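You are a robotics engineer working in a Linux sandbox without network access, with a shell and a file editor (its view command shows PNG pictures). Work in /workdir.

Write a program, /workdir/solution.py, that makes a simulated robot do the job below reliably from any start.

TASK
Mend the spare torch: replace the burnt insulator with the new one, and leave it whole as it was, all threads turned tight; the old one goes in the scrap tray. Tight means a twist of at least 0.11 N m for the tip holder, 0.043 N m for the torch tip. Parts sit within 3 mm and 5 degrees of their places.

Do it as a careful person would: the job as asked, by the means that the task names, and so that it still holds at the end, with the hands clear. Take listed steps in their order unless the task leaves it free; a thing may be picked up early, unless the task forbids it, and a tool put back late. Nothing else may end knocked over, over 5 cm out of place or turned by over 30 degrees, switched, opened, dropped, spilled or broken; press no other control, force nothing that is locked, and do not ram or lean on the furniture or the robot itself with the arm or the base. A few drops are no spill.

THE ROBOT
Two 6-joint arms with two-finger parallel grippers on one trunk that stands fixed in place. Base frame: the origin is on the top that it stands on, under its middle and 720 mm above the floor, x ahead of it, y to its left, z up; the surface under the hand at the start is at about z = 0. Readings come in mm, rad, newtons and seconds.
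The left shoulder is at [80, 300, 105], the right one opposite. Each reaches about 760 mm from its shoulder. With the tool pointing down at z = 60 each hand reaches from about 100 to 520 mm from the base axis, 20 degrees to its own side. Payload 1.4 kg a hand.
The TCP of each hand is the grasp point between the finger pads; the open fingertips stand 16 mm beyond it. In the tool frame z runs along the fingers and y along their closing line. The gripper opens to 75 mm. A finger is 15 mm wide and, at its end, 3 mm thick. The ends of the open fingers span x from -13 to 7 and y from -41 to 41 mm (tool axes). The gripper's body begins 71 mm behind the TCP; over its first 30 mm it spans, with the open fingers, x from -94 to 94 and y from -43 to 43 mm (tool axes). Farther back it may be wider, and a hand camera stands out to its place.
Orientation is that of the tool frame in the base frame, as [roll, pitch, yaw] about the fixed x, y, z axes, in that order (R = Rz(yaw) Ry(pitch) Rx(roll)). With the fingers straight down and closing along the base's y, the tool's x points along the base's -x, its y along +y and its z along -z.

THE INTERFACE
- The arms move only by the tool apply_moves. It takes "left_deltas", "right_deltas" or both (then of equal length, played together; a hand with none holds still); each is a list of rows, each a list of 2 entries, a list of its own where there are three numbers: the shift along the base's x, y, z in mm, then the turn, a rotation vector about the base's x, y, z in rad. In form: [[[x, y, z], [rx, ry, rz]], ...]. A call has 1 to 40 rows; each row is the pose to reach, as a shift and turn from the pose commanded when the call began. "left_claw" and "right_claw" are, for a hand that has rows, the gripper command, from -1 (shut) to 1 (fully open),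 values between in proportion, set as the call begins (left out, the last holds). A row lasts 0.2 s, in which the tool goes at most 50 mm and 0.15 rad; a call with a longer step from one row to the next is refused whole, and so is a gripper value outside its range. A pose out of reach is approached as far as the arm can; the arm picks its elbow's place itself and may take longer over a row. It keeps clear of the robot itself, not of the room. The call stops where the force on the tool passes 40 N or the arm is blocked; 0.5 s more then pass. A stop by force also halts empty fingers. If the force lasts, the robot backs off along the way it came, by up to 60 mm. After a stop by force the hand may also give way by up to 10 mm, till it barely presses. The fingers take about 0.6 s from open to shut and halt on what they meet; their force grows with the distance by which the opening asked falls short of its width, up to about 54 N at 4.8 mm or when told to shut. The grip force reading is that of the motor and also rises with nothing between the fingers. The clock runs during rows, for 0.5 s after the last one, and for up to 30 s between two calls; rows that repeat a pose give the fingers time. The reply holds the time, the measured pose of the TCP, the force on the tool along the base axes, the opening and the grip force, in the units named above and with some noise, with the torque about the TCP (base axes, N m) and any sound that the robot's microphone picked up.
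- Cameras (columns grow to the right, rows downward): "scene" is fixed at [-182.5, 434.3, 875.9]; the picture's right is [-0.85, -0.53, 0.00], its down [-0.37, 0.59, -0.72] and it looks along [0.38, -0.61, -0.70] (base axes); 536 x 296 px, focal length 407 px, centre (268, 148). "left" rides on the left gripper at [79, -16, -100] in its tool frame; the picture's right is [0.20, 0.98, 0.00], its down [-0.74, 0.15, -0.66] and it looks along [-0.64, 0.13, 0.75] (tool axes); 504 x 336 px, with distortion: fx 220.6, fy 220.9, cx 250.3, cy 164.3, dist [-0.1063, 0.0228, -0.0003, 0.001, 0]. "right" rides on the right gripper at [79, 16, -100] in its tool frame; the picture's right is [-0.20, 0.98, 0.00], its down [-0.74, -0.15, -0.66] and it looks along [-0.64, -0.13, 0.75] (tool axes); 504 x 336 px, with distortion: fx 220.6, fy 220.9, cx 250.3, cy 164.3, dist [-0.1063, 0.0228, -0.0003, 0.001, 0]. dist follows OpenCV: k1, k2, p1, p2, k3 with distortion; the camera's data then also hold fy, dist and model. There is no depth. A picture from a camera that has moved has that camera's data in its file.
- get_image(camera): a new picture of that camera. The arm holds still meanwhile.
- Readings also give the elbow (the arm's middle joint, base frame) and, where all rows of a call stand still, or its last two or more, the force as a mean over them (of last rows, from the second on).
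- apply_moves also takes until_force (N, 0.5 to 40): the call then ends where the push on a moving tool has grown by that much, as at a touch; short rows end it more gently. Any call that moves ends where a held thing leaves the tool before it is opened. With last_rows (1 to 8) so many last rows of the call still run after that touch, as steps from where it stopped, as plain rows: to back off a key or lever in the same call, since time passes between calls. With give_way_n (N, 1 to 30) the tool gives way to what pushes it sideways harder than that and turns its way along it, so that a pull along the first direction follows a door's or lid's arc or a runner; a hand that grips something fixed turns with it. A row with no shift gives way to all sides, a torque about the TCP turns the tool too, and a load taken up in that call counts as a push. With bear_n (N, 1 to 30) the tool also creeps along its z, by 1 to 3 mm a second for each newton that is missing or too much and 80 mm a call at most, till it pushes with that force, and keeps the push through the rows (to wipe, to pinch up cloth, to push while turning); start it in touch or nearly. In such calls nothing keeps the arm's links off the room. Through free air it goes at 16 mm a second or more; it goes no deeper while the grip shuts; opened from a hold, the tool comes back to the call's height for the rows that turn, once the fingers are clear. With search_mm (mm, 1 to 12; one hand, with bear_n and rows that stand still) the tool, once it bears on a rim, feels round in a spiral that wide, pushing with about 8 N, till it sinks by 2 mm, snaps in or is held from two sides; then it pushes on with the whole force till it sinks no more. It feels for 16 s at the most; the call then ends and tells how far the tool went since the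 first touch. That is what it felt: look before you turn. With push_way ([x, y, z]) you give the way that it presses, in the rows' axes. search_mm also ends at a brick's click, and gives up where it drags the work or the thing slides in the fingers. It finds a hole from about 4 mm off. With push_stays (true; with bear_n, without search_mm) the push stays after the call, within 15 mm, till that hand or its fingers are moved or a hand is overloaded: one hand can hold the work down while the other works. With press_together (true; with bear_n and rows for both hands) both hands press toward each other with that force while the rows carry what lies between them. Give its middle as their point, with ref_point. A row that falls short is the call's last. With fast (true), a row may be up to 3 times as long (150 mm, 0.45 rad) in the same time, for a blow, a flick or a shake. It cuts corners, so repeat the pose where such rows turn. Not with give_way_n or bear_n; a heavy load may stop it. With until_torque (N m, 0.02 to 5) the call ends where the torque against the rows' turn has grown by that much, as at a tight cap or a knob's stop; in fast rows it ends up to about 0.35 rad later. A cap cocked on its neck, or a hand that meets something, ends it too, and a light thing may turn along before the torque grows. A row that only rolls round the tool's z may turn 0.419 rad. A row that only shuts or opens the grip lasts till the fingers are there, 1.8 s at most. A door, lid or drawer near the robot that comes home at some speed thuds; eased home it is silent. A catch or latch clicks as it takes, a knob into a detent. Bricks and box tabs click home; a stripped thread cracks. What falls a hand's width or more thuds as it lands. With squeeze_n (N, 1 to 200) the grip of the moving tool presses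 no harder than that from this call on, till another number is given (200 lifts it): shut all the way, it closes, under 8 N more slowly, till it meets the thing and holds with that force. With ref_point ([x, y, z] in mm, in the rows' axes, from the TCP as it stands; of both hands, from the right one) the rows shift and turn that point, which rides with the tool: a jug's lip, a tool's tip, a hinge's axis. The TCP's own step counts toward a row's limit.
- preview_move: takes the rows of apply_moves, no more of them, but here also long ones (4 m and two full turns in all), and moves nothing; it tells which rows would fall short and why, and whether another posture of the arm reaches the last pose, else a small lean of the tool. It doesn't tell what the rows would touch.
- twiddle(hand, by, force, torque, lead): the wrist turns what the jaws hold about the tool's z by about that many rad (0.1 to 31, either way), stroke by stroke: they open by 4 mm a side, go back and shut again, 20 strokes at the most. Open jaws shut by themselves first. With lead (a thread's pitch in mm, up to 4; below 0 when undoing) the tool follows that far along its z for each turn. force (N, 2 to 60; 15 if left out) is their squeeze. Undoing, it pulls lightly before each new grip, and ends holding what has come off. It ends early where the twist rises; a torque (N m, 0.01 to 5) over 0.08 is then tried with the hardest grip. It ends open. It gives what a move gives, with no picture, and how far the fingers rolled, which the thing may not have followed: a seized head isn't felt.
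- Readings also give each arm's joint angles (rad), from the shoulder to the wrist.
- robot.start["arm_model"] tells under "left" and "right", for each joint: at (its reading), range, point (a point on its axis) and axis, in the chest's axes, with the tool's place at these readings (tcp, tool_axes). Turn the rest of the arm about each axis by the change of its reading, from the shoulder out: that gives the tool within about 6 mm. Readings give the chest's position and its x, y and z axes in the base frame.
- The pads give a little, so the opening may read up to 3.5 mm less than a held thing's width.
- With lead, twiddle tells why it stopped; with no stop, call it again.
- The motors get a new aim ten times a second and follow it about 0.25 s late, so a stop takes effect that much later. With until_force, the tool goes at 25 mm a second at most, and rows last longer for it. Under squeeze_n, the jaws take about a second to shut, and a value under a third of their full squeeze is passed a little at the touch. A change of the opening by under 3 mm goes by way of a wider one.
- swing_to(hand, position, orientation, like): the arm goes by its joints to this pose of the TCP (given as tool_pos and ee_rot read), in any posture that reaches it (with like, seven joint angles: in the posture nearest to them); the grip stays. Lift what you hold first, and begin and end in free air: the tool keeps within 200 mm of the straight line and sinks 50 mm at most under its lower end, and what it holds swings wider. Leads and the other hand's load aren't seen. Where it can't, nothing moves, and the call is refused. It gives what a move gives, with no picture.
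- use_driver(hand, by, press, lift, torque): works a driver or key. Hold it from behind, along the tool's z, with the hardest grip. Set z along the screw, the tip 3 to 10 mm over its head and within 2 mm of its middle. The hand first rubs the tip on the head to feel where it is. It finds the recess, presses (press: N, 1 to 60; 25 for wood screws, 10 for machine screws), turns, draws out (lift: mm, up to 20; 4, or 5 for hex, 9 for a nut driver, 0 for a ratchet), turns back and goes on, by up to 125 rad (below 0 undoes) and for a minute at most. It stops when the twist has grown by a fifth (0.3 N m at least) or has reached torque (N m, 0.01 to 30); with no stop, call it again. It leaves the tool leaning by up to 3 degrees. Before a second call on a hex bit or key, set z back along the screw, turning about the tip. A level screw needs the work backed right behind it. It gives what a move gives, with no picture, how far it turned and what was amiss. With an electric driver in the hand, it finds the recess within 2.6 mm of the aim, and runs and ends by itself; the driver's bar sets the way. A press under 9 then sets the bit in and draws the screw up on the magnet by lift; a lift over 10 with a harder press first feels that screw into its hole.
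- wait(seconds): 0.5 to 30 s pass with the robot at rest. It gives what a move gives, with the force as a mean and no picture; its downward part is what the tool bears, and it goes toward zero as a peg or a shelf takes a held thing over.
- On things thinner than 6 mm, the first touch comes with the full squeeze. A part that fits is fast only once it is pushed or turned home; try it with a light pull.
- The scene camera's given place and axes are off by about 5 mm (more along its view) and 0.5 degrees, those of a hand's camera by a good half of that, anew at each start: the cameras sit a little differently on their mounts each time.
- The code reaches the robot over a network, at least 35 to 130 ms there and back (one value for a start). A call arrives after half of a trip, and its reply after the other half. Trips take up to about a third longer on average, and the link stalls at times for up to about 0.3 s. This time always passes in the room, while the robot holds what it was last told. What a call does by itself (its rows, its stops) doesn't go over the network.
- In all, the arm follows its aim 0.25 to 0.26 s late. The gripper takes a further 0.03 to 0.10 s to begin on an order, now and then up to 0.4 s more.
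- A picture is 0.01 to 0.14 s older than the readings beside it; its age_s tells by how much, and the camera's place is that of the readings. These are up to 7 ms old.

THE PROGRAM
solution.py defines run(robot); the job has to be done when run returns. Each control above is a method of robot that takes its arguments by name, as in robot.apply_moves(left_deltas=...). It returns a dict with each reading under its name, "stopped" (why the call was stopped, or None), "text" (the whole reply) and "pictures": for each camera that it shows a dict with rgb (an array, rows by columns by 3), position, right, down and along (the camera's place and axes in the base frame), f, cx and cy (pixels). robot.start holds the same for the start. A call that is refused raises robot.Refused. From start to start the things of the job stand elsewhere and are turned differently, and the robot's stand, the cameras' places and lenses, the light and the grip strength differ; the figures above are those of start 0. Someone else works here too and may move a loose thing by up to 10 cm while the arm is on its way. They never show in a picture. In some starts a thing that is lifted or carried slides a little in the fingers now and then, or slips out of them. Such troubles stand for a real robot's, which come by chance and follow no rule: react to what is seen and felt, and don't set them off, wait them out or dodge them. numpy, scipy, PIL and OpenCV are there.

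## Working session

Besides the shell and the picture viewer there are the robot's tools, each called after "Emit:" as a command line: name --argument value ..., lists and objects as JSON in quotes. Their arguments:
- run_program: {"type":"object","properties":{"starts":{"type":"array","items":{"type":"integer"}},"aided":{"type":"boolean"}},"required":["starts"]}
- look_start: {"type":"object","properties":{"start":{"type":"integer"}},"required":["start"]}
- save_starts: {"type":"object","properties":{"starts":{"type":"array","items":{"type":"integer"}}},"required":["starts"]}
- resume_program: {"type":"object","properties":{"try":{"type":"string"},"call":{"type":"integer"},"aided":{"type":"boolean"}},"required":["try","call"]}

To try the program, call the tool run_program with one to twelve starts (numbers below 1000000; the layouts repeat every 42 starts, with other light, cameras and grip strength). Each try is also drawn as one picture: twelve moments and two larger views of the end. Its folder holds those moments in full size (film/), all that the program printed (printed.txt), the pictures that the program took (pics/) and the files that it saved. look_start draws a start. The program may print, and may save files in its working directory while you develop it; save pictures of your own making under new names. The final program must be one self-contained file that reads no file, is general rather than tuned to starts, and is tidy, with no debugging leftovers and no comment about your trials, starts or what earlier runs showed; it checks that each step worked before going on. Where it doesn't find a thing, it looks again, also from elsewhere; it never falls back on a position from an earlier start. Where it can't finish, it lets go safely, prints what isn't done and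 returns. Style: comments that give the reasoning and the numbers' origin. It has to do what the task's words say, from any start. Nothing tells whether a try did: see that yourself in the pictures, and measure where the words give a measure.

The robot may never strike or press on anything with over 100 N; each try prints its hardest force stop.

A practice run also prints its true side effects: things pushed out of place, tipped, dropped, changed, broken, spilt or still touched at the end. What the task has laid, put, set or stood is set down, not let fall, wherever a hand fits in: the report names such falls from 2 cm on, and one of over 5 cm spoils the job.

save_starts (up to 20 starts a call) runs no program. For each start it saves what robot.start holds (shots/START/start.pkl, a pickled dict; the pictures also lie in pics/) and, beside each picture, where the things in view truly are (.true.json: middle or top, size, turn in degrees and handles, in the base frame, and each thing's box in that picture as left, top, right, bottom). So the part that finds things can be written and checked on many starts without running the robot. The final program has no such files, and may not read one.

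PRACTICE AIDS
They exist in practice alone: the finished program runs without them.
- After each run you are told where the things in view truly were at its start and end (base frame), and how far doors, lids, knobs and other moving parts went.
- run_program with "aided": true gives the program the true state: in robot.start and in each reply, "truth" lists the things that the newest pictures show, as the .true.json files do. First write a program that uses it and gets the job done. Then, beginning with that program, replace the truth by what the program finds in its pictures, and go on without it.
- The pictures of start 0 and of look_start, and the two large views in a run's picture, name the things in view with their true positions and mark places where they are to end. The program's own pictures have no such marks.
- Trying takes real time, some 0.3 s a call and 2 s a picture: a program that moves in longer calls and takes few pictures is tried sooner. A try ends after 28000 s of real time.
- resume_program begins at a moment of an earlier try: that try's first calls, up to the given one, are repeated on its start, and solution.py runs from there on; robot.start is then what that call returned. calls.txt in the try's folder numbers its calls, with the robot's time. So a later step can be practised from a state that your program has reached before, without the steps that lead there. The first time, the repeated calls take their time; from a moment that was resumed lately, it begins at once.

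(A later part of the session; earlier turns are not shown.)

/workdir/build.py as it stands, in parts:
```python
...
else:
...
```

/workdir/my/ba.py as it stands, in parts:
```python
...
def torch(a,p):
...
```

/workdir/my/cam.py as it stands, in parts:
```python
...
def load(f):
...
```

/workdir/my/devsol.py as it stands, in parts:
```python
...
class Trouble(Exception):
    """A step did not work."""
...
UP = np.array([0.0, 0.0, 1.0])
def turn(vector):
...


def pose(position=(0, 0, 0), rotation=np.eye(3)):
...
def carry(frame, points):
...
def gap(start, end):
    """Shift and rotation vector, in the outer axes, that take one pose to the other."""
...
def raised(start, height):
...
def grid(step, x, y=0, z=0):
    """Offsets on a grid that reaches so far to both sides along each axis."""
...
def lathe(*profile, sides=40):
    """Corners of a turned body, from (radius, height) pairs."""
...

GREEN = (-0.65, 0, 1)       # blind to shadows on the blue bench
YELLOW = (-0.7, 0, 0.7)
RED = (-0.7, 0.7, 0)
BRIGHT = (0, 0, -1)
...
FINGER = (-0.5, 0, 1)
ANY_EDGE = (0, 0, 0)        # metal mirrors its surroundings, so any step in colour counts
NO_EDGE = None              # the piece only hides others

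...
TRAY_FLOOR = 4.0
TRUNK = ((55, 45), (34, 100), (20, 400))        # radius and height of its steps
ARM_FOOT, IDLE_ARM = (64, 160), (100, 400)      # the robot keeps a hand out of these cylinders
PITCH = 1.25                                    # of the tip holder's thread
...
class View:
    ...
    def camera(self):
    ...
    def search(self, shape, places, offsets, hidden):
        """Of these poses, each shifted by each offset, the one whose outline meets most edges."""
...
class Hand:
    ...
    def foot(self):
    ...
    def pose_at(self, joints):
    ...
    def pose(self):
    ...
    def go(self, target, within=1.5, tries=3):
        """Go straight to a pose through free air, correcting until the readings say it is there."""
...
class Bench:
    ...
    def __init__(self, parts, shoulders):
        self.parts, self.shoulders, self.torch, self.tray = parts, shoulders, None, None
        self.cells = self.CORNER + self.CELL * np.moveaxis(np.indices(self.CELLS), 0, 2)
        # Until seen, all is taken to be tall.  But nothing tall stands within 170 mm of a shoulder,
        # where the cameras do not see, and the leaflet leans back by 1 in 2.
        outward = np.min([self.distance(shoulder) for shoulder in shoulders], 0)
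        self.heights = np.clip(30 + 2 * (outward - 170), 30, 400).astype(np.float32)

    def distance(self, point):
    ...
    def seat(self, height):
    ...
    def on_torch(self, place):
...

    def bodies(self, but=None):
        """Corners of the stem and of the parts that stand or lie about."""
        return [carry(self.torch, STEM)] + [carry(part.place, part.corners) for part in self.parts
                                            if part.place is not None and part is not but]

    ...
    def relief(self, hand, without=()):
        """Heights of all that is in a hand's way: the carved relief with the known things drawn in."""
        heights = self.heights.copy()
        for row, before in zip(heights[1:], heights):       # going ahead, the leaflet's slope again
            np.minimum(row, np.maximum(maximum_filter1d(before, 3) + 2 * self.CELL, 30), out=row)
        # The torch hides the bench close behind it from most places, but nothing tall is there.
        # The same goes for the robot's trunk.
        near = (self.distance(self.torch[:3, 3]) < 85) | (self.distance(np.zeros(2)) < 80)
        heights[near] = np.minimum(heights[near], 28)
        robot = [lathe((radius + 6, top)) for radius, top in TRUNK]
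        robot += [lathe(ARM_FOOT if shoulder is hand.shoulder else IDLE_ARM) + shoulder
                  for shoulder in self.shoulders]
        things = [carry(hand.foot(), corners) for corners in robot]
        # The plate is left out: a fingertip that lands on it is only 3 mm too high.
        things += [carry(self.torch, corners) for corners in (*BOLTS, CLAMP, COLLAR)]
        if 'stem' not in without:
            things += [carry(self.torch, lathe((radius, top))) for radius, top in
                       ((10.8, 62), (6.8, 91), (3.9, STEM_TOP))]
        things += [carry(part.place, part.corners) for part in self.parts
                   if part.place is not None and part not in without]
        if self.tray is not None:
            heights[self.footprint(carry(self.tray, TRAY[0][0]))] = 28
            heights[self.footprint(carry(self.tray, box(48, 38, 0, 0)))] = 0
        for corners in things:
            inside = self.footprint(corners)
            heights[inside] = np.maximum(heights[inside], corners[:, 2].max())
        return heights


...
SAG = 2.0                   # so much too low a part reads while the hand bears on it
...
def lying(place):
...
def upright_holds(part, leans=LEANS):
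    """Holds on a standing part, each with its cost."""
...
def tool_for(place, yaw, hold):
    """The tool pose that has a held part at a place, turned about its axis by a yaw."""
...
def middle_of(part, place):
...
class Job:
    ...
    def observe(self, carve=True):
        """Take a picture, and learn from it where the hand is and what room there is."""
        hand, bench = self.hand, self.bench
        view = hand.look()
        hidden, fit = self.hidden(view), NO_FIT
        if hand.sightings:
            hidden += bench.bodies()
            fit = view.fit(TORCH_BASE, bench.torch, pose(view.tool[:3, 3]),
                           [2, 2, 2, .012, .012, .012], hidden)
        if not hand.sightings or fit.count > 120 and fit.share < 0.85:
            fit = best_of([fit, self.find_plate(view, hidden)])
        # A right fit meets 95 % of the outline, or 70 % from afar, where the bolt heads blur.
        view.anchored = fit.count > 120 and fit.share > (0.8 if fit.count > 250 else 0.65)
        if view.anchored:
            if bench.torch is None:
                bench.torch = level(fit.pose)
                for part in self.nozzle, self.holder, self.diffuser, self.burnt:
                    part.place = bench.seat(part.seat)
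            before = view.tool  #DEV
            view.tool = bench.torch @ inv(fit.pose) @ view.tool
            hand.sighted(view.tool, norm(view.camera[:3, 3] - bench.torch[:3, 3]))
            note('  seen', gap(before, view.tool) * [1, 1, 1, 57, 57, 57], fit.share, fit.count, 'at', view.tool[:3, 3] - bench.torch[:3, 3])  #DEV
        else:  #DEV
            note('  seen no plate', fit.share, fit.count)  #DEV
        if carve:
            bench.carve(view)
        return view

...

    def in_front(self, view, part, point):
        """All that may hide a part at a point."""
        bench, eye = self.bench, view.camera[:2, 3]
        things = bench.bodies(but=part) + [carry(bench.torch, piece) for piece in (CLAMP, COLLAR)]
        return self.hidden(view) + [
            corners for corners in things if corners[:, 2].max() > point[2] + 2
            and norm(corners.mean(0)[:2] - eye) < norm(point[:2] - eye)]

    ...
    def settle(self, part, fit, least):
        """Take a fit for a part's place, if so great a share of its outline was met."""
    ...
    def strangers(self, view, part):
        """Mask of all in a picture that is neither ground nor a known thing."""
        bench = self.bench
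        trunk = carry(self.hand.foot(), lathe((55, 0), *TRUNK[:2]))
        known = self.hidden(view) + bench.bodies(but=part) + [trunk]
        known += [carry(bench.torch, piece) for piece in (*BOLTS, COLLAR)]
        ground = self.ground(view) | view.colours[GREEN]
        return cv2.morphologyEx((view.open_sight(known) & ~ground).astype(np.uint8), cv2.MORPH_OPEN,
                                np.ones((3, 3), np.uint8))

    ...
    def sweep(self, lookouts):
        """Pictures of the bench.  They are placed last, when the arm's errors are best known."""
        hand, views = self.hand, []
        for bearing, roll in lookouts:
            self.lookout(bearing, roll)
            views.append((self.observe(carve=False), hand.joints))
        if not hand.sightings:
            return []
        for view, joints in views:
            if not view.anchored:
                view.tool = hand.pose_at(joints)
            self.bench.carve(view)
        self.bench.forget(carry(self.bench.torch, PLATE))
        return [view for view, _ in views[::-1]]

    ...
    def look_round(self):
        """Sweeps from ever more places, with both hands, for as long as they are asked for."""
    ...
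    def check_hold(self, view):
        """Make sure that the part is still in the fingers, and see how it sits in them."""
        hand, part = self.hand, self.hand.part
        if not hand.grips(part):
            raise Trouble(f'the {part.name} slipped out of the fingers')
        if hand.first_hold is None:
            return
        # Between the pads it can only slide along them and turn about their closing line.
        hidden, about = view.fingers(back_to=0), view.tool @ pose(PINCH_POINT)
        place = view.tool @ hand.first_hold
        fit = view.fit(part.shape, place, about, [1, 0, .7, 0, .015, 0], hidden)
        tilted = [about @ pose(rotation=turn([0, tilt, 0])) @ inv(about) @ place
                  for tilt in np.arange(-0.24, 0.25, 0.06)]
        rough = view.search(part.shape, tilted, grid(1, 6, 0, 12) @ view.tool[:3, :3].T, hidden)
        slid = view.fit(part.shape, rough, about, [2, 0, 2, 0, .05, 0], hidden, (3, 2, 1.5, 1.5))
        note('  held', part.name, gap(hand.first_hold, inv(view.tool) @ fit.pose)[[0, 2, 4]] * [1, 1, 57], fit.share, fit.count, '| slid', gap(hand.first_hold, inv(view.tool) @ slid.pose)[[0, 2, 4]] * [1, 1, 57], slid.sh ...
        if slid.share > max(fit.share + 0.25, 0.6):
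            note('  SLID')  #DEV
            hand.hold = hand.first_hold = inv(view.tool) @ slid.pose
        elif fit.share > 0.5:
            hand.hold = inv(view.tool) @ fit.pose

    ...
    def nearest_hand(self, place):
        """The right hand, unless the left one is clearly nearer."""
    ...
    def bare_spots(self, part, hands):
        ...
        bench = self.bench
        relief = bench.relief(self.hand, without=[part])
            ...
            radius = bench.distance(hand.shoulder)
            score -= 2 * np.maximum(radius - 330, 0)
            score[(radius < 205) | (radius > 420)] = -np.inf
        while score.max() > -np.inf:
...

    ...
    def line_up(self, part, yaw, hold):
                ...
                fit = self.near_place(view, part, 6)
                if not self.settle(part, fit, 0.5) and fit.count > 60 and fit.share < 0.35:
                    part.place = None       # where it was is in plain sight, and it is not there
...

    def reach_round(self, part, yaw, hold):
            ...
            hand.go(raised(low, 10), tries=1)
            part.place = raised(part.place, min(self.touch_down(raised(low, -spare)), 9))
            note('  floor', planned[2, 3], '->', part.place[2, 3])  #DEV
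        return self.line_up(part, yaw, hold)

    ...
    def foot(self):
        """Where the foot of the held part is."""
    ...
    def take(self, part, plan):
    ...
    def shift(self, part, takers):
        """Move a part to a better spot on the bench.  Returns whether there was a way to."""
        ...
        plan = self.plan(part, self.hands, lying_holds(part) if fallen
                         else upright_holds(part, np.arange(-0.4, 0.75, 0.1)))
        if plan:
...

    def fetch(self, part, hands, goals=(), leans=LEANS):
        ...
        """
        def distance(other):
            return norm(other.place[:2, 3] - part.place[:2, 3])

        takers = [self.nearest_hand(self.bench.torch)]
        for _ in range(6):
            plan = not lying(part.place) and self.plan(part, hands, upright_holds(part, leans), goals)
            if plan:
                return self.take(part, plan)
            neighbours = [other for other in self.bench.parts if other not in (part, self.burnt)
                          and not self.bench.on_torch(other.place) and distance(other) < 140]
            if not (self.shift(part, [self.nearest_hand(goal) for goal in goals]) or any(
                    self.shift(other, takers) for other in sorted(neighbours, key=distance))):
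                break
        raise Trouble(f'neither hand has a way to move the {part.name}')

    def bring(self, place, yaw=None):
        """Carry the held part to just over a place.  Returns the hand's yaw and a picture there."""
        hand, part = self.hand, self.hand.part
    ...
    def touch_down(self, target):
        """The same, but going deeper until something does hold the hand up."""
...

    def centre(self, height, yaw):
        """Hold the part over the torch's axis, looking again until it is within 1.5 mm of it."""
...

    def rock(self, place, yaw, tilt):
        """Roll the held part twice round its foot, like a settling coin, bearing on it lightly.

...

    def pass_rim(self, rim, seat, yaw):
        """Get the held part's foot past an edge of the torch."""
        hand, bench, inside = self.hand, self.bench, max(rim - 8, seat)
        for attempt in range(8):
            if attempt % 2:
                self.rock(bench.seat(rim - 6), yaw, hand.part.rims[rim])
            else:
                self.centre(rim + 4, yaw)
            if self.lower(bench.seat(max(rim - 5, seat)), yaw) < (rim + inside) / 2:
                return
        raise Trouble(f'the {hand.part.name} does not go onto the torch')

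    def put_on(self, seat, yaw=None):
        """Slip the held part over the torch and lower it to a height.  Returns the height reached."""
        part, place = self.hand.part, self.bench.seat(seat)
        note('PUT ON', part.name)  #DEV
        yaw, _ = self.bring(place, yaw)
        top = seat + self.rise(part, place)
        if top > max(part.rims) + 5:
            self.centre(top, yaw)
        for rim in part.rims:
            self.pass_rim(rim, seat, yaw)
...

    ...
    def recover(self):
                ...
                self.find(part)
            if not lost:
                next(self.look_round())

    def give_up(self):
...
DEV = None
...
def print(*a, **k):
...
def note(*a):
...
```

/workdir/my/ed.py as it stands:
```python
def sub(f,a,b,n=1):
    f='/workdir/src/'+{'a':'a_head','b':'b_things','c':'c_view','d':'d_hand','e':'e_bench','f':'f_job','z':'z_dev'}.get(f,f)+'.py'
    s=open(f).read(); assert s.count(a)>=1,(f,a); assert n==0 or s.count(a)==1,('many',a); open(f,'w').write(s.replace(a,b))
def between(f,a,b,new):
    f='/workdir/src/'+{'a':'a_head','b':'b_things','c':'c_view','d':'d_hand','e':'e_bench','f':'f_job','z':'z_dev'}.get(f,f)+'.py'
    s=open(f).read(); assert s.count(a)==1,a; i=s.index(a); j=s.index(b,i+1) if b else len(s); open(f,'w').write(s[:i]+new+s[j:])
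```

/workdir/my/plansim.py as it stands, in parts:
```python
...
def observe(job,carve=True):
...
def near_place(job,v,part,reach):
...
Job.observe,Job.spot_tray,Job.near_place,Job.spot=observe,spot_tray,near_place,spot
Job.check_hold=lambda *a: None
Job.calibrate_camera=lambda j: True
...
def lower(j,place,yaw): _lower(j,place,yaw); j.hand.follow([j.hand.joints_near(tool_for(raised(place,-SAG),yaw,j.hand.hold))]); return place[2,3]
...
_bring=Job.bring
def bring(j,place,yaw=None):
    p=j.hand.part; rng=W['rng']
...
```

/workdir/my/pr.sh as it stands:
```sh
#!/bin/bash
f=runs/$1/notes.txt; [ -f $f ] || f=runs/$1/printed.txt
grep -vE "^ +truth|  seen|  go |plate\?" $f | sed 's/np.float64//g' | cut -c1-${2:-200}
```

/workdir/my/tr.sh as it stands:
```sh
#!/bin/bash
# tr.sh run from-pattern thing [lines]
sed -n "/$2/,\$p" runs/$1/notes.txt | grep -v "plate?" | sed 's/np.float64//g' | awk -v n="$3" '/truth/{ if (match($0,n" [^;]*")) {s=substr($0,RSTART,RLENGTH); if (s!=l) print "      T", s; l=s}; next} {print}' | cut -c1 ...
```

```bash
cd /workdir && cp -r src src_bak2 && cat > my/e1.py <<'E'
import sys; sys.path.insert(0,'my')
from ed import *
sub('b',"TRUNK = ((55, 45), (34, 100), (20, 400))        # radius and height of its steps\n",
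"TRUNK = ((50, 44), (36, 100), (22, 400))        # radius and height of its steps\n"
"TRUNK_FOOT = [(lathe((50, 0), (50, 44)), YELLOW), (lathe((40, 44), (36, 100)), NO_EDGE)]\n")
sub('b',"ARM_FOOT, IDLE_ARM = (64, 160)","ARM_FOOT, IDLE_ARM = (62, 160)")
sub('b',"YELLOW = (-0.7, 0, 0.7)\n","YELLOW = (-0.7, 0, 0.7)       # serves for grey as well\n")
sub('b',"GREEN = (-0.65, 0, 1)       # blind","GREEN = (-0.65, 0, 1)         # blind")
sub('b',"ANY_EDGE = (0, 0, 0)        # metal","ANY_EDGE = (0, 0, 0)          # metal")
sub('b',"NO_EDGE = None              # the","NO_EDGE = None                # the")
sub('e',"""        self.parts, self.shoulders, self.torch, self.tray = parts, shoulders, None, None
""","""        self.parts, self.shoulders, self.torch, self.tray = parts, shoulders, None, None
        self.trunk = pose()     # till it is seen: the first sight of the torch may be 20 mm off
""")
sub('e',"things = [carry(hand.foot(), corners) for corners in robot]","things = [carry(self.trunk, corners) for corners in robot]")
sub('e',"(self.distance(np.zeros(2)) < 80)","(self.distance(self.trunk[:3, 3]) < 80)")
sub('f',"trunk = carry(self.hand.foot(), lathe((55, 0), *TRUNK[:2]))","trunk = carry(bench.trunk, lathe((55, 0), (55, 45), TRUNK[1]))")
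sub('f',"""    def in_front(self, view, part, point):
""","""    def spot_trunk(self, view):
        hidden = self.hidden(view) + self.bench.bodies()
        rough = view.search(TRUNK_FOOT, [pose()], grid(2, 30, 30), hidden)
        fit = view.fit(TRUNK_FOOT, rough, rough, [3, 3, 0, 0, 0, 0], hidden)
        note('trunk?', fit.pose[:3, 3], fit.share, fit.count)  #DEV
        if fit.share > 0.85 and fit.count > 60:
            self.bench.trunk = fit.pose

    def in_front(self, view, part, point):
""")
sub('f',"""            if not view.anchored:
                view.tool = hand.pose_at(joints)
""","""            if view.anchored:
                self.spot_trunk(view)
            else:
                view.tool = hand.pose_at(joints)
""")
sub('f',"if slid.share > max(fit.share + 0.25, 0.6):","if slid.share > max(fit.share + 0.15, 0.6):")
sub('f',"fit.count > 60 and fit.share < 0.35:","fit.count > 60 and fit.share < 0.2:")
sub('f',"""            part.place = raised(part.place, min(self.touch_down(raised(low, -spare)), 9))
""","""            higher = min(self.touch_down(raised(low, -spare)) - SAG, 7)     # they do not sag
            sight = view.camera[:3, 3] - middle_of(part, part.place)
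            part.place = pose(sight * higher / sight[2]) @ part.place
""")
sub('f',"""            score -= 2 * np.maximum(radius - 330, 0)
""","""            score -= 2 * np.maximum(radius - 330, 0) + np.maximum(240 - radius, 0)
""")
sub('f',"np.arange(-0.4, 0.75, 0.1)","np.arange(-0.5, 0.75, 0.1)")
between('f',"        def distance(other):\n","    def bring(",'''        def distance(other):
            return norm(other.place[:2, 3] - part.place[:2, 3])

        neighbours = sorted((other for other in self.bench.loose()
                             if other not in (part, self.burnt) and distance(other) < 140),
                            key=distance)
        for _ in range(6):
            plan = not lying(part.place) and self.plan(part, hands, upright_holds(part, leans), goals)
            if plan:
                return self.take(part, plan)
            if not self.shift(part, [self.nearest_hand(goal) for goal in goals]):
                if not neighbours:
                    break
                self.shift(neighbours.pop(0), [self.nearest_hand(self.bench.torch)])
        raise Trouble(f'neither hand has a way to move the {part.name}')

''')
sub('e',"""    def bodies(self, but=None):
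""","""    def loose(self):
        return [part for part in self.parts if part.place is not None and not self.on_torch(part.place)]

    def bodies(self, but=None):
""")
between('f',"    def centre(self, height, yaw):","    def rock(",'''    def centre(self, place, yaw):
        """Hold the part at a place, looking again until it is within 1.5 mm of it."""
        hand = self.hand
        for _ in range(4):
            hand.go(tool_for(place, yaw, hand.hold), within=1.2, tries=2)
            self.check_hold(self.observe())
            note('  off by', gap(hand.pose, tool_for(place, yaw, hand.hold)) * [1, 1, 1, 57, 57, 57])  #DEV
            if norm(self.foot()[:2] - place[:2, 3]) < 1.5:
                break

''')
between('f',"    def pass_rim(","    def put_on(",'''    def pass_rim(self, rim, seat, yaw):
        """Get the held part's foot past an edge of the torch.

        A picture tells least about the part's distance, so that way it is also tried off the axis.
        """
        hand, inside, past = self.hand, max(rim - 5, seat), (rim + max(rim - 8, seat)) / 2
        for aside in 0, 0, 2.5, -2.5, 0:
            axis = pose(turn(yaw * UP) @ [aside, 0, 0]) @ self.bench.seat(0)
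            self.centre(raised(axis, rim + 4), yaw)
            if self.lower(raised(axis, inside), yaw) < past:
                return
            self.rock(raised(axis, rim - 6), yaw, hand.part.rims[rim])
            if self.lower(raised(axis, inside), yaw) < past:
                return
        raise Trouble(f'the {hand.part.name} does not go onto the torch')

''')
sub('f',"            self.centre(top, yaw)\n","            self.centre(self.bench.seat(top), yaw)\n")
sub('f',"""            if not lost:
                next(self.look_round())
""","""            if not lost:        # a fresh look may show more room
                for view, part in product(next(self.look_round()), self.bench.loose()):
                    self.settle(part, self.near_place(view, part, 15), 0.7)
""")
E
python my/e1.py && python build.py off && sed -i 's/^Job.check_hold=lambda \*a: None/Job.check_hold=Job.spot_trunk=lambda *a: None/' my/plansim.py && python my/plansim.py 40 9 22 39 18
```

```text
1935 lines
40 The torch is mended. | nozzle:r0.1 tip:r-0.0 gas:r-0.0 burnt:r0.1 new:l0.5 gas:r0.0 tip:r0.0 nozzle:r0.1 | calls 154 leaf 33 minclear 6.0 32s
9 The torch is mended. | nozzle:r0.1 tip:r-0.0 gas:r0.0 burnt:r0.3 new:l0.6 gas:r0.0 tip:r0.0 nozzle:r0.1 | calls 148 leaf 59 minclear 9.0 13s
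22 The torch is mended. | nozzle:r0.1 tip:r-0.0 gas:r0.0 burnt:r0.3 new:l-0.0 gas:r0.0 tip:r0.0 nozzle:r0.1 | calls 141 leaf 62 minclear 9.0 11s
39 The torch is mended. | nozzle:r0.1 tip:r-0.0 gas:r0.0 burnt:r0.0 new:r0.5 gas:r0.0 tip:r0.0 nozzle:r0.1 | calls 125 leaf 43 minclear 9.0 10s
18 The torch is mended. | nozzle:r0.1 tip:r0.0 gas:r0.0 burnt:r0.4 new:r0.0 gas:r0.0 tip:r0.0 nozzle:r0.1 | calls 123 leaf 35 minclear 9.0 10s
```

```bash
cd /workdir && python build.py dev
```

```text
1935 lines
```

Emit:
run_program --starts '[69,76,83,66,77,166]' --aided true

```text
start 69: the program ran to its end; ended at 644 s after 307 calls; force stops 0; side effects: none; picture: runs/034_start69/film.png
truly, at the start (base frame, mm): new insulator middle [218.0, -160.0, 6.0], turned 168.0 degrees; torch nozzle middle [215.0, -55.0, 94.0], turned -90.0 degrees; scrap tray top [244.0, 151.0, 4.0], turned -9.0 degrees; scrap tray middle [244.0, 151.0, 14.0], turned -9.0 degrees; leaflet middle [524.0, -18.0, 133.0], turned -69.0 degrees
truly, at the end (base frame, mm): torch nozzle middle [215.0, -55.0, 94.0], turned -90.0 degrees; burnt insulator middle [250.0, 154.0, 10.0], turned -72.0 degrees; scrap tray top [244.0, 151.0, 4.0], turned -9.0 degrees; scrap tray middle [244.0, 151.0, 14.0], turned -9.0 degrees; leaflet middle [524.0, -18.0, 133.0], turned -69.0 degrees
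The torch is mended.

start 76: the program ran to its end; ended at 742 s after 357 calls; force stops 0; side effects: none; picture: runs/034_start76/film.png
truly, at the start (base frame, mm): new insulator middle [157.0, -27.0, 6.0], turned 45.0 degrees; torch nozzle middle [215.0, -55.0, 94.0], turned -90.0 degrees; scrap tray top [244.0, 130.0, 4.0], turned -43.0 degrees; scrap tray middle [244.0, 130.0, 14.0], turned -43.0 degrees; leaflet middle [478.0, -26.0, 133.0], turned -80.0 degrees
truly, at the end (base frame, mm): torch nozzle middle [215.0, -55.0, 94.0], turned -82.0 degrees; scrap tray middle [244.0, 130.0, 14.0], turned -43.0 degrees; leaflet middle [478.0, -26.0, 133.0], turned -80.0 degrees
Trouble in taking the nozzle off: something is in the way of setting the nozzle down.
Trouble in taking the nozzle off: something is in the way of setting the nozzle down.
Trouble in taking the nozzle off: something is in the way of setting the nozzle down.
[  46]   SLID
[ 165]   SLID
The torch is mended.

start 83: the program ran to its end; ended at 659 s after 318 calls; force stops 0; side effects: none; picture: runs/034_start83/film.png
truly, at the start (base frame, mm): new insulator middle [143.0, -79.0, 6.0], turned 14.0 degrees; torch nozzle middle [215.0, -55.0, 94.0], turned -90.0 degrees; scrap tray top [198.0, 84.0, 4.0], turned 125.0 degrees; scrap tray middle [198.0, 84.0, 14.0], turned 125.0 degrees; leaflet middle [452.0, 64.0, 133.0], turned -80.0 degrees
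truly, at the end (base frame, mm): torch nozzle middle [215.0, -55.0, 94.0], turned -90.0 degrees; burnt insulator middle [201.0, 90.0, 10.0], turned -107.0 degrees; scrap tray top [198.0, 84.0, 4.0], turned 124.0 degrees; scrap tray middle [198.0, 84.0, 14.0], turned 124.0 degrees; leaflet middle [452.0, 64.0, 133.0], turned -80.0 degrees
The torch is mended.

start 66: the program ran to its end; ended at 748 s after 362 calls; force stops 0; side effects: none; picture: runs/034_start66/film.png
truly, at the start (base frame, mm): torch nozzle middle [215.0, -55.0, 94.0], turned -90.0 degrees; scrap tray top [270.0, 185.0, 4.0], turned -90.0 degrees; scrap tray middle [270.0, 185.0, 14.0], turned -90.0 degrees; leaflet middle [568.0, -72.0, 133.0], turned -82.0 degrees
truly, at the end (base frame, mm): gas diffuser middle [215.0, -55.0, 83.0], turned -98.0 degrees; torch nozzle middle [215.0, -55.0, 94.0], turned -89.0 degrees; burnt insulator middle [277.0, 194.0, 10.0], turned -72.0 degrees; scrap tray top [270.0, 185.0, 4.0], turned -90.0 degrees; scrap tray middle [270.0, 185.0, 14.0], turned -90.0 degrees; leaflet middle [568.0, -72.0, 133.0], turned -82.0 degrees
Trouble in fitting the gas diffuser: the gas diffuser is not where it was.
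The torch is mended.

start 77: the program ran to its end; ended at 658 s after 333 calls; force stops 0; side effects: none; picture: runs/034_start77/film.png
truly, at the start (base frame, mm): new insulator middle [322.0, 68.0, 6.0], turned 118.0 degrees; torch nozzle middle [215.0, -55.0, 94.0], turned -90.0 degrees; scrap tray top [270.0, 185.0, 4.0], turned -90.0 degrees; scrap tray middle [270.0, 185.0, 14.0], turned -90.0 degrees; leaflet middle [581.0, -83.0, 133.0], turned -93.0 degrees
truly, at the end (base frame, mm): torch tip middle [215.0, -55.0, 123.0], turned 70.0 degrees; torch nozzle middle [215.0, -55.0, 94.0], turned -90.0 degrees; burnt insulator middle [276.0, 197.0, 10.0], turned -76.0 degrees; scrap tray top [270.0, 185.0, 4.0], turned -90.0 degrees; scrap tray middle [270.0, 185.0, 14.0], turned -90.0 degrees; leaflet middle [581.0, -83.0, 133.0], turned -93.0 degrees
[ 192]   SLID
The torch is mended.

start 166: the program ran to its end; ended at 1096 s after 593 calls; force stops 0; side effects: none; picture: runs/034_start166/film.png
truly, at the start (base frame, mm): new insulator middle [15.0, 91.0, 6.0], turned 116.0 degrees; torch nozzle middle [115.0, -55.0, 94.0], turned -90.0 degrees; scrap tray top [176.0, 75.0, 4.0], turned -158.0 degrees; leaflet middle [382.0, -115.0, 133.0], turned -95.0 degrees; scrap tray middle [176.0, 75.0, 14.0], turned -158.0 degrees
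truly, at the end (base frame, mm): new insulator middle [115.0, -55.0, 68.0], turned 113.0 degrees; tip holder middle [115.0, -55.0, 103.0], turned -84.0 degrees; torch tip middle [115.0, -55.0, 123.0], turned -84.0 degrees; torch nozzle middle [114.0, -55.0, 94.0], turned -87.0 degrees; burnt insulator middle [173.0, 76.0, 10.0], turned -65.0 degrees; scrap tray top [176.0, 75.0, 4.0], turned -158.0 degrees; leaflet middle [381.0, -113.0, 133.0], turned -96.0 degrees; scrap tray middle [176.0, 75.0, 14.0], turned -158.0 degrees
Trouble in fitting the new insulator: the left hand was stopped (out of reach).
The torch is mended.
```

```bash
cd /workdir; my/tr.sh 034_start76 "STEP 1 " "torch nozzle" 90
```

```text
[  20] STEP 1 taking the nozzle off cpu 6.42
[  20] plan nozzle ('right', (13.8), 'lean', (0.1), 'swing', (0.0))
[  20] TAKE nozzle
[  21] travel [ -0.55  -0.83 166.  ] clear 9 at 190.25 166.00 11
      T torch nozzle [215.0, -55.0, 94.0]
[  23]   seen [-0.3  -0.13 -1.21  0.07  0.13  0.19] 1.00 248 at [ -1.88  -0.72 162.93]
      go [ 1.3 -0.1  3.1] -> [ 0.6  0.7  1.7  0.3 -0.1 -0.1] 
      go [  0.6   0.7 -81.8] -> [ 1.   0.1 -0.2  0.   0.1 -0.1] 
[  26]   seen [ 0.84 -0.31  0.47 -0.06  0.12 -0.07] 1.00 355 at [-0.72 -1.19 83.21]
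[  26]   off by [ 0.17  0.36 -0.69  0.09 -0.01 -0.08]
[  28]   shut 28.30 41.70
[  29] ['heard: pop']
      T torch nozzle [215.0, -55.0, 186.0]
[  30]   seen [-0.49 -0.25 -1.04  0.25 -0.12  0.03] 1.00 252 at [ -0.82  -2.1  174.44]
[  30]   held nozzle [-0.03 -0.27  0.38] 0.92 127 | slid [-0.09 -0.06  0.54] 0.91 124 opening 28.30
[  30] park nozzle [ 303. -147.] 14.22 False
[  30] SET DOWN nozzle
[  30] travel [ 85.26 -83.79  70.62] clear 9 at 185.62 185.62 9
      T torch nozzle [301.0, -138.0, 81.0]
[  32]   seen [ 0.73  0.16  2.55 -0.43 -0.15 -0.23] 0.98 200 at [ 85.19 -82.81  71.3 ]
[  32]   held nozzle [-0.07 -0.32  0.29] 0.62 127 | slid [-0.27  0.13  0.6 ] 0.61 127 opening 28.30
[  33]   lowered [-0.96 -0.16 24.08] [-0.3, 0.5, 24.1] [-0.29, -0.06, -0.14]
Trouble in taking the nozzle off: something is in the way of setting the nozzle down.
[  34] park nozzle [ 303. -291.] 15.00 False
[  34] SET DOWN nozzle
[  34] travel [  85.21 -227.36   70.57] clear 15 at 142.95 142.95 10
      T torch nozzle [299.0, -282.0, 54.0] tilt 2
[  36]   seen no plate 0.00 0
[  36]   held nozzle [0.34 0.02 0.08] 0.08 124 | slid [ 1.87 12.68 -6.11] 0.30 164 opening 28.10
[  37]   lowered [-3.49 -0.4  22.1 ] [-1.6, 1.1, 26.5] [-0.19, -0.05, -0.14]
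Trouble in taking the nozzle off: something is in the way of setting the nozzle down.
[  38] park nozzle [ 303. -147.] 10.32 False
[  38] SET DOWN nozzle
[  38] travel [ 87.65 -84.67  70.57] clear 15 at 141.00 141.00 26
      T torch nozzle [300.0, -140.0, 57.0] tilt 1
[  41]   seen no plate 0.93 57
[  41]   held nozzle [ 1.36 -0.33  0.7 ] 0.24 125 | slid [ 6.31 11.26 15.98] 0.26 186 opening 28.00
[  42]   lowered [-3.08 -1.21 21.49] [-2.9, 0.3, 22.3] [0.03, 0.16, -0.05]
Trouble in taking the nozzle off: something is in the way of setting the nozzle down.
[  43] park nozzle [ 264. -429.] 15.00 False
[  43] SET DOWN nozzle
[  43] travel [  46.46 -364.45   70.57] clear 15 at 139.98 139.98 26
      T torch nozzle [260.0, -419.0, 58.0] tilt 2
[  46]   seen no plate 0.00 0
[  46]   held nozzle [0.78 0.06 0.19] 0.17 127 | slid [ 4.32 20.08  0.94] 0.88 173 opening 27.90
[  46]   SLID
[  47]   lowered [-1.48  1.19  3.93] [0.2, 0.5, 12.1] [-0.13, -0.04, 0.0]
      go [ 0.   0.  64.1] -> [ 1.7 -0.6 -0.7 -0.2 -0.3  0. ] 
      T torch nozzle [259.0, -418.0, 44.0]
[  51]   seen no plate 0.00 0
[  51]   match nozzle  [  45.09 -362.02   49.94] 0.61 160
[  51] travel [ -29.6  -316.51  160.  ] clear 9 at 122.62 160.00 6
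[  56]   seen no plate 0.00 0
[  58]   seen [ 0.21  0.08  0.2   0.18  0.02 -0.19] 0.99 148 at [  -7.31 -228.56  191.71]
[  60]   seen no plate 1.00 70
[  62]   seen [ 0.08 -0.13 -0.19  0.05 -0.17 -0.24] 1.00 211 at [ -31.55 -152.12  189.08]
[  64]   seen [ 1.65 -0.12 -0.06  0.09 -0.19 -0.13] 0.96 157 at [-135.47  -88.96  188.97]
[  66]   seen [-0.6  -0.06  0.1   0.19  0.1   0.33] 0.98 166 at [-94.59 -99.96 190.9 ]
[  66] trunk? [-30. -30.   0.] 0.00 0
[  66] trunk? [-2.  6.  0.] 0.00 0
[  66] trunk? [ 1.47 -9.11  0.  ] 0.96 73
[  66] trunk? [ 0.46 -9.6   0.  ] 0.99 136
[  66]   match nozzle  [  30.09 -377.02   49.94] 0.00 0
[  66]   match new insulator  [-57.32  27.97   6.  ] 0.84 50
[  66]   match nozzle  [  41.54 -356.95   49.94] 1.00 46
[  66]   match new insulator  [-56.78  27.96   6.  ] 0.80 50
[  66]   match nozzle  [  43.35 -358.87   49.94] 0.61 162
[  66]   match new insulator  [-57.5   27.68   6.  ] 0.91 67
[  66]   match nozzle  [  45.63 -362.61   49.94] 0.77 61
[  66]   match new insulator  [-57.56  22.69   6.  ] 0.88 42
[  66]   match nozzle  [  44.33 -360.43   49.94] 0.77 120
[  66]   match new insulator  [-72.56   7.69   6.  ] 0.00 0
[  66]   match nozzle  [  44.68 -360.71   49.94] 0.78 111
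[  66]   match new insulator  [-72.56   7.69   6.  ] 0.00 0
[  66] STEP 2 taking the tip holder off cpu 10.57
[  66] stroke 180.00 0.00
[  67] travel [  0.   0. 166.] clear 9 at 191.03 166.00 25
[  69]   seen [ 0.39 -0.19 -0.75 -0.2   0.02  0.26] 1.00 292 at [ -0.18  -0.83 165.37]
      go [  0.2   0.8 -52.4] -> [-0.7 -0.5  0.4  0.5 -0.1 -0.1] 
[  71]   seen [-0.34 -0.2  -0.17  0.01 -0.02 -0.05] 1.00 337 at [  0.39   0.33 112.44]
[  71]   off by [-0.39 -0.33  0.56  0.45 -0.12 -0.09]
[  71]   on torch tip holder [-0.16  0.09 91.79] 0.68 134
[  73]   shut 18.70 40.80
[  74]   turned 18.70 [0.12, -0.27, -0.05] [-0.2, -2.0, -11.4] rose 1.70
      go [-0.4 -2.5  0.1] -> [ 0.6  1.6 -0.8  0.2  0.2  0.1] 
      go [ 0.6  1.6 -0.8] -> [-1.1 -1.3 -1.8 -0.2  0.1 -0.2] 
      go [-1.1 -1.3 -1.8] -> [-1.3 -1.1 -1.4 -0.1  0.3 -0.2] 
[  81]   seen [-0.29  0.16  0.31  0.02  0.19 -0.06] 1.00 335 at [  0.98   1.3  114.5 ]
[  81]   off by [-0.98 -1.3  -1.71 -0.14  0.07 -0.16]
      go [-1.  -1.3 -1.7] -> [ 0.1 -0.3 -0.1  0.  -0.2 -0.1] 
```

```bash
cd /workdir && my/tr.sh 034_start166 "STEP 5 " "new insulator" 150 | grep -v "  go "; grep -E "STEP|truth" runs/034_start166/notes.txt | sed 's/np.float64//g' | awk '/STEP/{print} /truth/{ if (match($0,/scrap tray [^;]*/)) {s=substr($0,RSTART,RLENGTH); if (s!=l) print "      T", s; l=s}}'
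```

```text
[ 258] STEP 5 fitting the new insulator cpu 21.13
[ 258] plan new insulator ('left', (-16.6), 'lean', (0.6), 'swing', (-0.13))
[ 258] TAKE new insulator
[ 258] travel [  -7.38 -101.25  160.  ] clear 9 at 113.49 160.00 17
[ 261] travel [ 27.32 116.85 140.  ] clear 6 at 190.52 140.00 37
      T new insulator [15.0, 91.0, 6.0]
[ 264]   seen [-5.39  4.92 -2.19  0.99 -0.33  0.02] 0.81 200 at [ 21.91 122.87 138.03]
[ 264] travel [-21.6   33.67 140.  ] clear 6 at 223.19 223.19 20
[ 266]   seen [-0.01  0.8  -1.89  0.02 -0.25 -0.14] 0.96 279 at [-23.43  35.7  140.19]
[ 267] travel [-88.48 146.07  58.  ] clear 6 at 218.00 218.00 36
[ 270]   seen no plate 0.60 129
[ 270]   match new insulator  [-94.8  144.29   6.  ] 0.97 118
[ 272]   STOPPED ["left hand out of reach, approached as far as the arm can: row 4 (row 4: the arm would meet the robot's body; short by 7.0 mm and 0.0 rad)"]
Trouble in fitting the new insulator: the left hand was stopped (out of reach).
[ 275] travel [ -7.38 219.14 160.  ] clear 9 at 128.20 160.00 12
[ 280]   seen no plate 0.00 0
[ 282]   seen no plate 0.00 0
[ 284]   seen no plate 0.62 116
[ 286]   seen [-0.01 -1.86  2.34  0.27 -0.04  0.05] 0.67 238 at [ 61.98 274.71 188.71]
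[ 288]   seen [ 0.71  0.75 -0.2   0.33 -0.11  0.04] 0.74 136 at [-43.73 209.66 187.74]
[ 290]   seen no plate 0.76 97
[ 290] trunk? [9.5  3.77 0.  ] 0.84 32
[ 290] trunk? [9.05 0.57 0.  ] 0.89 100
[ 290]   match nozzle  [103.86  33.17  43.83] 0.88 88
[ 290]   match tip holder  [ 140.4  -358.79   26.5 ] 0.87 15
[ 290]   match gas diffuser  [  38.57 -463.7    13.16] 0.00 0
[ 290]   match burnt insulator  [ 68.16 126.17   9.63] 0.58 52
[ 290]   match new insulator  [-92.26 149.31   6.  ] 0.69 78
[ 290]   match nozzle  [100.16  35.54  43.83] 0.84 82
[ 290]   match tip holder  [ 125.4  -373.79   26.5 ] 0.00 0
[ 290]   match gas diffuser  [  44.57 -433.7    13.16] 0.00 0
[ 290]   match burnt insulator  [ 67.06 126.74   9.63] 0.56 50
[ 290]   match new insulator  [-93.46 150.13   6.  ] 0.80 81
[ 290]   match nozzle  [100.04  35.04  43.83] 0.84 80
[ 290]   match tip holder  [ 129.9  -349.79   26.5 ] 0.00 0
[ 290]   match gas diffuser  [  38.57 -463.7    13.16] 0.00 0
[ 290]   match burnt insulator  [ 65.91 126.24   9.63] 0.55 65
[ 290]   match new insulator  [-108.46  135.13    6.  ] 0.00 0
[ 290]   match nozzle  [85.04 20.04 43.83] 0.00 0
[ 290]   match tip holder  [ 125.4  -373.79   26.5 ] 0.00 0
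[ 290]   match gas diffuser  [  38.57 -463.7    13.16] 0.00 0
[ 290]   match burnt insulator  [ 60.29 146.62   9.63] 0.47 59
[ 290]   match new insulator  [-78.46 163.63   6.  ] 0.00 30
[ 290]   match nozzle  [115.08  54.9   43.83] 0.35 40
[ 290]   match tip holder  [ 125.4  -373.79   26.5 ] 0.00 0
[ 290]   match gas diffuser  [  38.57 -463.7    13.16] 0.00 0
[ 290]   match burnt insulator  [ 80.52 130.32   9.63] 0.00 0
[ 290]   match new insulator  [-108.46  135.13    6.  ] 0.00 0
[ 290]   match nozzle  [85.04 20.04 43.83] 0.00 0
[ 290]   match tip holder  [ 125.4  -373.79   26.5 ] 0.00 0
[ 290]   match gas diffuser  [  38.57 -463.7    13.16] 0.00 0
[ 290]   match burnt insulator  [ 50.52 113.82   9.63] 0.00 0
[ 290]   match new insulator  [-108.46  135.13    6.  ] 0.00 0
[ 290] plan new insulator ('left', (-17.4), 'lean', (0.6), 'swing', (0.39))
[ 290] TAKE new insulator
[ 291] travel [-94.8  155.61  58.  ] clear 9 at 187.38 158.00 19
[ 293]   seen no plate 0.49 84
[ 293]   match new insulator  [-92.94 143.27   6.  ] 0.96 110
[ 296]   lowered [0.71 2.28 3.25] [0.7, 9.0, 18.6] [0.07, 0.24, -0.06]
[ 296]   floor 0.00 -> 3.25
[ 299]   seen no plate 0.32 53
[ 299]   match new insulator  [-93.71 146.55   9.25] 0.78 112
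[ 299]   off by [ 0.38 -3.52  1.32 -0.39 -0.03 -0.08]
[ 302]   seen no plate 0.33 52
[ 302]   match new insulator  [-93.7  146.49   9.25] 0.84 112
[ 302]   off by [ 0.25 -2.57  1.37 -0.09  0.05  0.21]
[ 305]   seen no plate 0.33 55
[ 305]   match new insulator  [-94.07 146.62   9.25] 0.84 114
[ 305]   off by [-1.01 -0.93 -0.   -0.08  0.06 -0.19]
[ 307]   shut 19.50 22.40
      T new insulator [17.0, 93.0, 37.0]
[ 309]   seen no plate 0.56 64
[ 309]   held new insulator [-0.01 -0.4   0.2 ] 0.69 85 | slid [ 0.82 -1.55  1.27] 0.72 86 opening 19.50
[ 309] PUT ON new insulator
[ 309] travel [ -0.92   5.34 131.01] clear 3 at 154.04 154.04 26
      T new insulator [112.0, -51.0, 117.0]
[ 312]   seen [-2.61  2.13 -0.5   0.14  0.23 -0.18] 0.92 178 at [ -3.54   7.83 129.69]
[ 312]   held new insulator [-0.01 -0.44  0.12] 0.64 85 | slid [-1.5   1.59 -1.52] 0.58 85 opening 19.50
      T new insulator [114.0, -53.0, 108.0]
[ 315]   seen [-0.4   0.12 -0.29 -0.12  0.11 -0.04] 0.90 179 at [ -1.2    5.98 120.7 ]
[ 315]   held new insulator [ 0.07 -0.47 -0.01] 0.66 86 | slid [ 0.84 -1.68  0.82] 0.63 86 opening 19.50
[ 315]   off by [ 0.31 -0.81  2.32 -0.07 -0.19  0.05]
      T new insulator [114.0, -52.0, 100.0]
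[ 318]   seen [ 0.12  0.26 -0.37 -0.19 -0.05 -0.13] 0.92 183 at [ -1.17   6.9  112.28]
[ 318]   held new insulator [ 0.11 -0.45 -0.09] 0.65 86 | slid [-3.52  4.52 -4.84] 0.44 86 opening 19.50
[ 318]   off by [ 0.29 -1.77  1.79 -0.04 -0.07  0.11]
      T new insulator [115.0, -55.0, 102.0]
[ 321]   seen [ 0.38  0.03 -0.21 -0.13 -0.15  0.  ] 0.91 174 at [ -0.85   4.53 114.57]
[ 321]   held new insulator [ 0.1  -0.53  0.01] 0.63 86 | slid [ 0.82 -1.71  0.73] 0.58 86 opening 19.50
[ 321]   off by [-0.03  0.59 -0.58  0.28  0.01  0.18]
[ 322]   lowered [-0.1  -0.46 -4.11] [-0.1, -0.2, 0.4] [0.03, 0.01, -0.03]
[ 323]   lowered [-0.4 -0.9 -0.9] [0.6, 2.5, 6.1] [0.08, -0.06, -0.03]
      T new insulator [115.0, -55.0, 68.0]
[ 327]   seen [-0.55  0.79 -0.31 -0.03  0.01 -0.05] 0.92 169 at [ -0.66   4.74 125.87]
[ 327]   on torch new insulator [ 0.27 -0.02 61.5 ] 0.75 118
[ 327] STEP 6 fitting the gas diffuser cpu 51.50
[ 327] plan gas diffuser ('right', (15.0), 'lean', (0.0), 'swing', (0.0))
[ 327] TAKE gas diffuser
[ 327] travel [ -7.38 219.14 160.  ] clear 9 at 125.87 160.00 16
[ 331] travel [  53.57 -448.7    58.  ] clear 9 at 193.23 113.00 9
[ 333]   seen no plate 0.00 0
[ 333]   match gas diffuser  [  52.72 -448.98   13.16] 0.96 114
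[ 335]   lowered [-0.63  1.91  0.39] [1.0, -0.6, 8.9] [-0.13, 0.08, 0.01]
[ 335]   floor 4.16 -> 4.55
[ 338]   seen no plate 0.00 0
[ 338]   match gas diffuser  [  52.86 -448.83   13.55] 0.96 134
[ 338]   off by [ 0.05 -0.86  1.17 -0.11 -0.02 -0.06]
[ 340]   shut 19.80 21.00
[ 342]   seen no plate 0.00 0
[ 342]   held gas diffuser [-1.13  1.08 -0.39] 0.85 95 | slid [-2.    2.24 -0.53] 0.85 94 opening 19.80
[ 342] PUT ON gas diffuser
[ 342] travel [ -0.43  -1.67 133.13] clear 9 at 217.75 217.75 40
[ 345]   seen [ 1.04 -1.02  0.32 -0.03  0.05 -0.35] 1.00 329 at [  0.29  -2.92 137.69]
[ 345]   held gas diffuser [-0.54 -0.31 -0.79] 0.48 95 | slid [  2.9   10.32 -12.22] 0.29 110 opening 19.80
[ 348]   seen [ 0.26  0.34 -0.15  0.11  0.04 -0.  ] 0.99 333 at [  0.32  -2.34 124.24]
[ 348]   held gas diffuser [-0.64 -0.04 -0.7 ] 0.43 95 | slid [-2.42 -4.83 12.14] 0.19 91 opening 19.80
[ 348]   off by [-0.75  0.67  0.89 -0.07 -0.15  0.18]
[ 350]   seen [-0.1  -0.48  0.35  0.01  0.05 -0.01] 0.99 342 at [  0.28  -1.68 116.49]
[ 350]   held gas diffuser [-0.66  0.16 -0.47] 0.44 95 | slid [ 3.92 12.65 -5.05] 0.34 111 opening 19.80
[ 350]   off by [-0.71  0.01 -0.36 -0.26 -0.03  0.18]
[ 351]   lowered [-0.4  -1.07  3.35] [0.7, 1.7, 11.0] [0.09, 0.0, 0.0]
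[ 353]   lowered [-0.11  0.86 -4.71] [0.1, 0.7, 1.1] [-0.02, -0.03, -0.02]
[ 354]   lowered [ 1.53  0.52 -1.17] [0.1, 0.4, 5.9] [-0.06, 0.0, 0.03]
[ 358]   seen [-0.72  1.26 -0.56 -0.06 -0.01  0.39] 0.98 347 at [  0.82  -0.49 126.9 ]
[ 358]   on torch gas diffuser [ 0.63 -0.17 74.74] 0.75 114
[ 358] STEP 7 screwing the tip holder tight cpu 53.78
[   0] STEP 0 finding the things cpu 0.42
      T scrap tray [176.0, 75.0, 14.0]
[  52] STEP 1 taking the nozzle off cpu 9.84
[  72] STEP 2 taking the tip holder off cpu 11.35
[ 223] STEP 3 taking the gas diffuser off cpu 16.09
[ 241] STEP 4 scrapping the burnt insulator cpu 18.22
[ 258] STEP 5 fitting the new insulator cpu 21.13
[ 327] STEP 6 fitting the gas diffuser cpu 51.50
[ 358] STEP 7 screwing the tip holder tight cpu 53.78
[ 540] STEP 8 making sure that the tip is tight cpu 59.33
[ 553] STEP 9 fitting the nozzle cpu 59.76
[ 591] STEP 10 clearing the hands cpu 62.40
```

```bash
cd /workdir && cat my/moves.py; python - <<'E'
import pickle,sys
sys.path.insert(0,'my')
from rp import *
start,log,st=pickle.load(open('runs/034_start166/log.pkl','rb'))
last=None
for i,(n,k,r) in enumerate(log):
    for t in r.get('truth',[]) or []:
        if t['name']=='leaflet':
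            s=(t['centre'],t.get('yaw'))
            if s!=last: print(i+1,s); last=s
E
my/pr.sh 034_start166 | grep -E "travel|STEP|park|plan|stroke"
```

```text
"""moves.py run... : where each thing was at each picture, when it changed"""
import sys,pickle,numpy as np
for run in sys.argv[1:]:
    start,log,st=pickle.load(open(f'/workdir/runs/{run}/log.pkl','rb')); last={}; print(run,{k:v['call'] for k,v in st.items()})
    for i,(n,k,r) in enumerate([(0,0,start)]+log):
        for t in r.get('truth') or []:
            if 'centre' not in t or t['name']=='torch tip': continue
            c=np.array(t['centre']); o=last.get(t['name'])
            if c[2]>50 and t['name']!='leaflet': last[t['name']]=None; continue
            if o is not None and np.linalg.norm(c-o[0])>4 and c[2]<o[0][2]+5: print('  ',t['name'],o[0],f'(call {o[1]}) ->',c,f'(call {i})',round(np.linalg.norm(c-o[0])),'clock',r['clock'],'hands',np.round(r['right_tool_pos']),np.round(r['left_tool_pos']))
            last[t['name']]=(c,i)
1 ([382.0, -115.0, 133.0], -95.0)
3 ([381.0, -113.0, 133.0], -96.0)
[   0] STEP 0 finding the things cpu 0.42
[  20] travel [  -1.58 -103.64  160.  ] clear 15 at 188.72 160.00 4
[  33] travel [  -7.38 -101.25  160.  ] clear 15 at 189.08 160.00 5
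[  52] STEP 1 taking the nozzle off cpu 9.84
[  52] travel [ -0.15 222.17 160.  ] clear 15 at 189.73 160.00 4
[  55] plan nozzle ('right', (13.8), 'lean', (0.1), 'swing', (0.0))
[  56] travel [ -0.25  -0.97 166.  ] clear 9 at 189.88 166.00 32
[  65] park nozzle [222. -18.] 14.22 False
[  65] travel [99.61 38.03 71.21] clear 9 at 186.21 186.21 7
[  72] STEP 2 taking the tip holder off cpu 11.35
[  72] stroke 60.00 -0.45
[  73] travel [  0.   0. 166.] clear 9 at 154.81 166.00 19
[ 215] park tip holder [ 264. -429.] 15.00 False
[ 215] travel [ 143.46 -370.84   59.45] clear 15 at 234.45 234.45 32
[ 223] STEP 3 taking the gas diffuser off cpu 16.09
[ 223] plan gas diffuser ('right', (15.0), 'lean', (0.0), 'swing', (0.0))
[ 224] travel [  0.   0. 128.] clear 9 at 225.39 225.39 32
[ 233] park gas diffuser [ 177. -510.] 15.00 False
[ 233] travel [  55.04 -450.58   57.38] clear 9 at 217.38 217.38 39
[ 241] STEP 4 scrapping the burnt insulator cpu 18.22
[ 241] plan burnt insulator ('right', (7.0), 'lean', (0.0), 'swing', (0.0))
[ 242] travel [  0.   0. 128.] clear 9 at 218.35 218.35 40
[ 251] travel [ 66.43 128.75  62.52] clear 9 at 132.52 132.52 13
[ 258] STEP 5 fitting the new insulator cpu 21.13
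[ 258] plan new insulator ('left', (-16.6), 'lean', (0.6), 'swing', (-0.13))
[ 258] travel [  -7.38 -101.25  160.  ] clear 9 at 113.49 160.00 17
[ 261] travel [ 27.32 116.85 140.  ] clear 6 at 190.52 140.00 37
[ 264] travel [-21.6   33.67 140.  ] clear 6 at 223.19 223.19 20
[ 267] travel [-88.48 146.07  58.  ] clear 6 at 218.00 218.00 36
[ 275] travel [ -7.38 219.14 160.  ] clear 9 at 128.20 160.00 12
[ 290] plan new insulator ('left', (-17.4), 'lean', (0.6), 'swing', (0.39))
[ 291] travel [-94.8  155.61  58.  ] clear 9 at 187.38 158.00 19
[ 309] travel [ -0.92   5.34 131.01] clear 3 at 154.04 154.04 26
[ 327] STEP 6 fitting the gas diffuser cpu 51.50
[ 327] plan gas diffuser ('right', (15.0), 'lean', (0.0), 'swing', (0.0))
[ 327] travel [ -7.38 219.14 160.  ] clear 9 at 125.87 160.00 16
[ 331] travel [  53.57 -448.7    58.  ] clear 9 at 193.23 113.00 9
[ 342] travel [ -0.43  -1.67 133.13] clear 9 at 217.75 217.75 40
[ 358] STEP 7 screwing the tip holder tight cpu 53.78
[ 358] plan tip holder ('right', (15.0), 'lean', (0.0), 'swing', (0.0))
[ 359] travel [ 140.4  -358.79   77.5 ] clear 9 at 222.50 222.50 31
[ 372] stroke 60.00 -0.45
[ 372] travel [ -0.44  -2.39 133.3 ] clear 9 at 215.88 215.88 32
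[ 540] STEP 8 making sure that the tip is tight cpu 59.33
[ 540] stroke 60.00 -0.45
[ 541] travel [  0.   0. 166.] clear 9 at 164.60 166.00 5
[ 553] STEP 9 fitting the nozzle cpu 59.76
[ 553] plan nozzle ('right', (13.0), 'lean', (0.1), 'swing', (0.26))
[ 554] travel [ 99.77  34.07 115.83] clear 9 at 164.96 155.83 6
[ 568] travel [ -0.43  -1.67 184.18] clear 9 at 163.02 184.18 7
[ 591] STEP 10 clearing the hands cpu 62.40
[ 591] travel [  -7.38 -101.25  160.  ] clear 9 at 166.55 160.00 6
```

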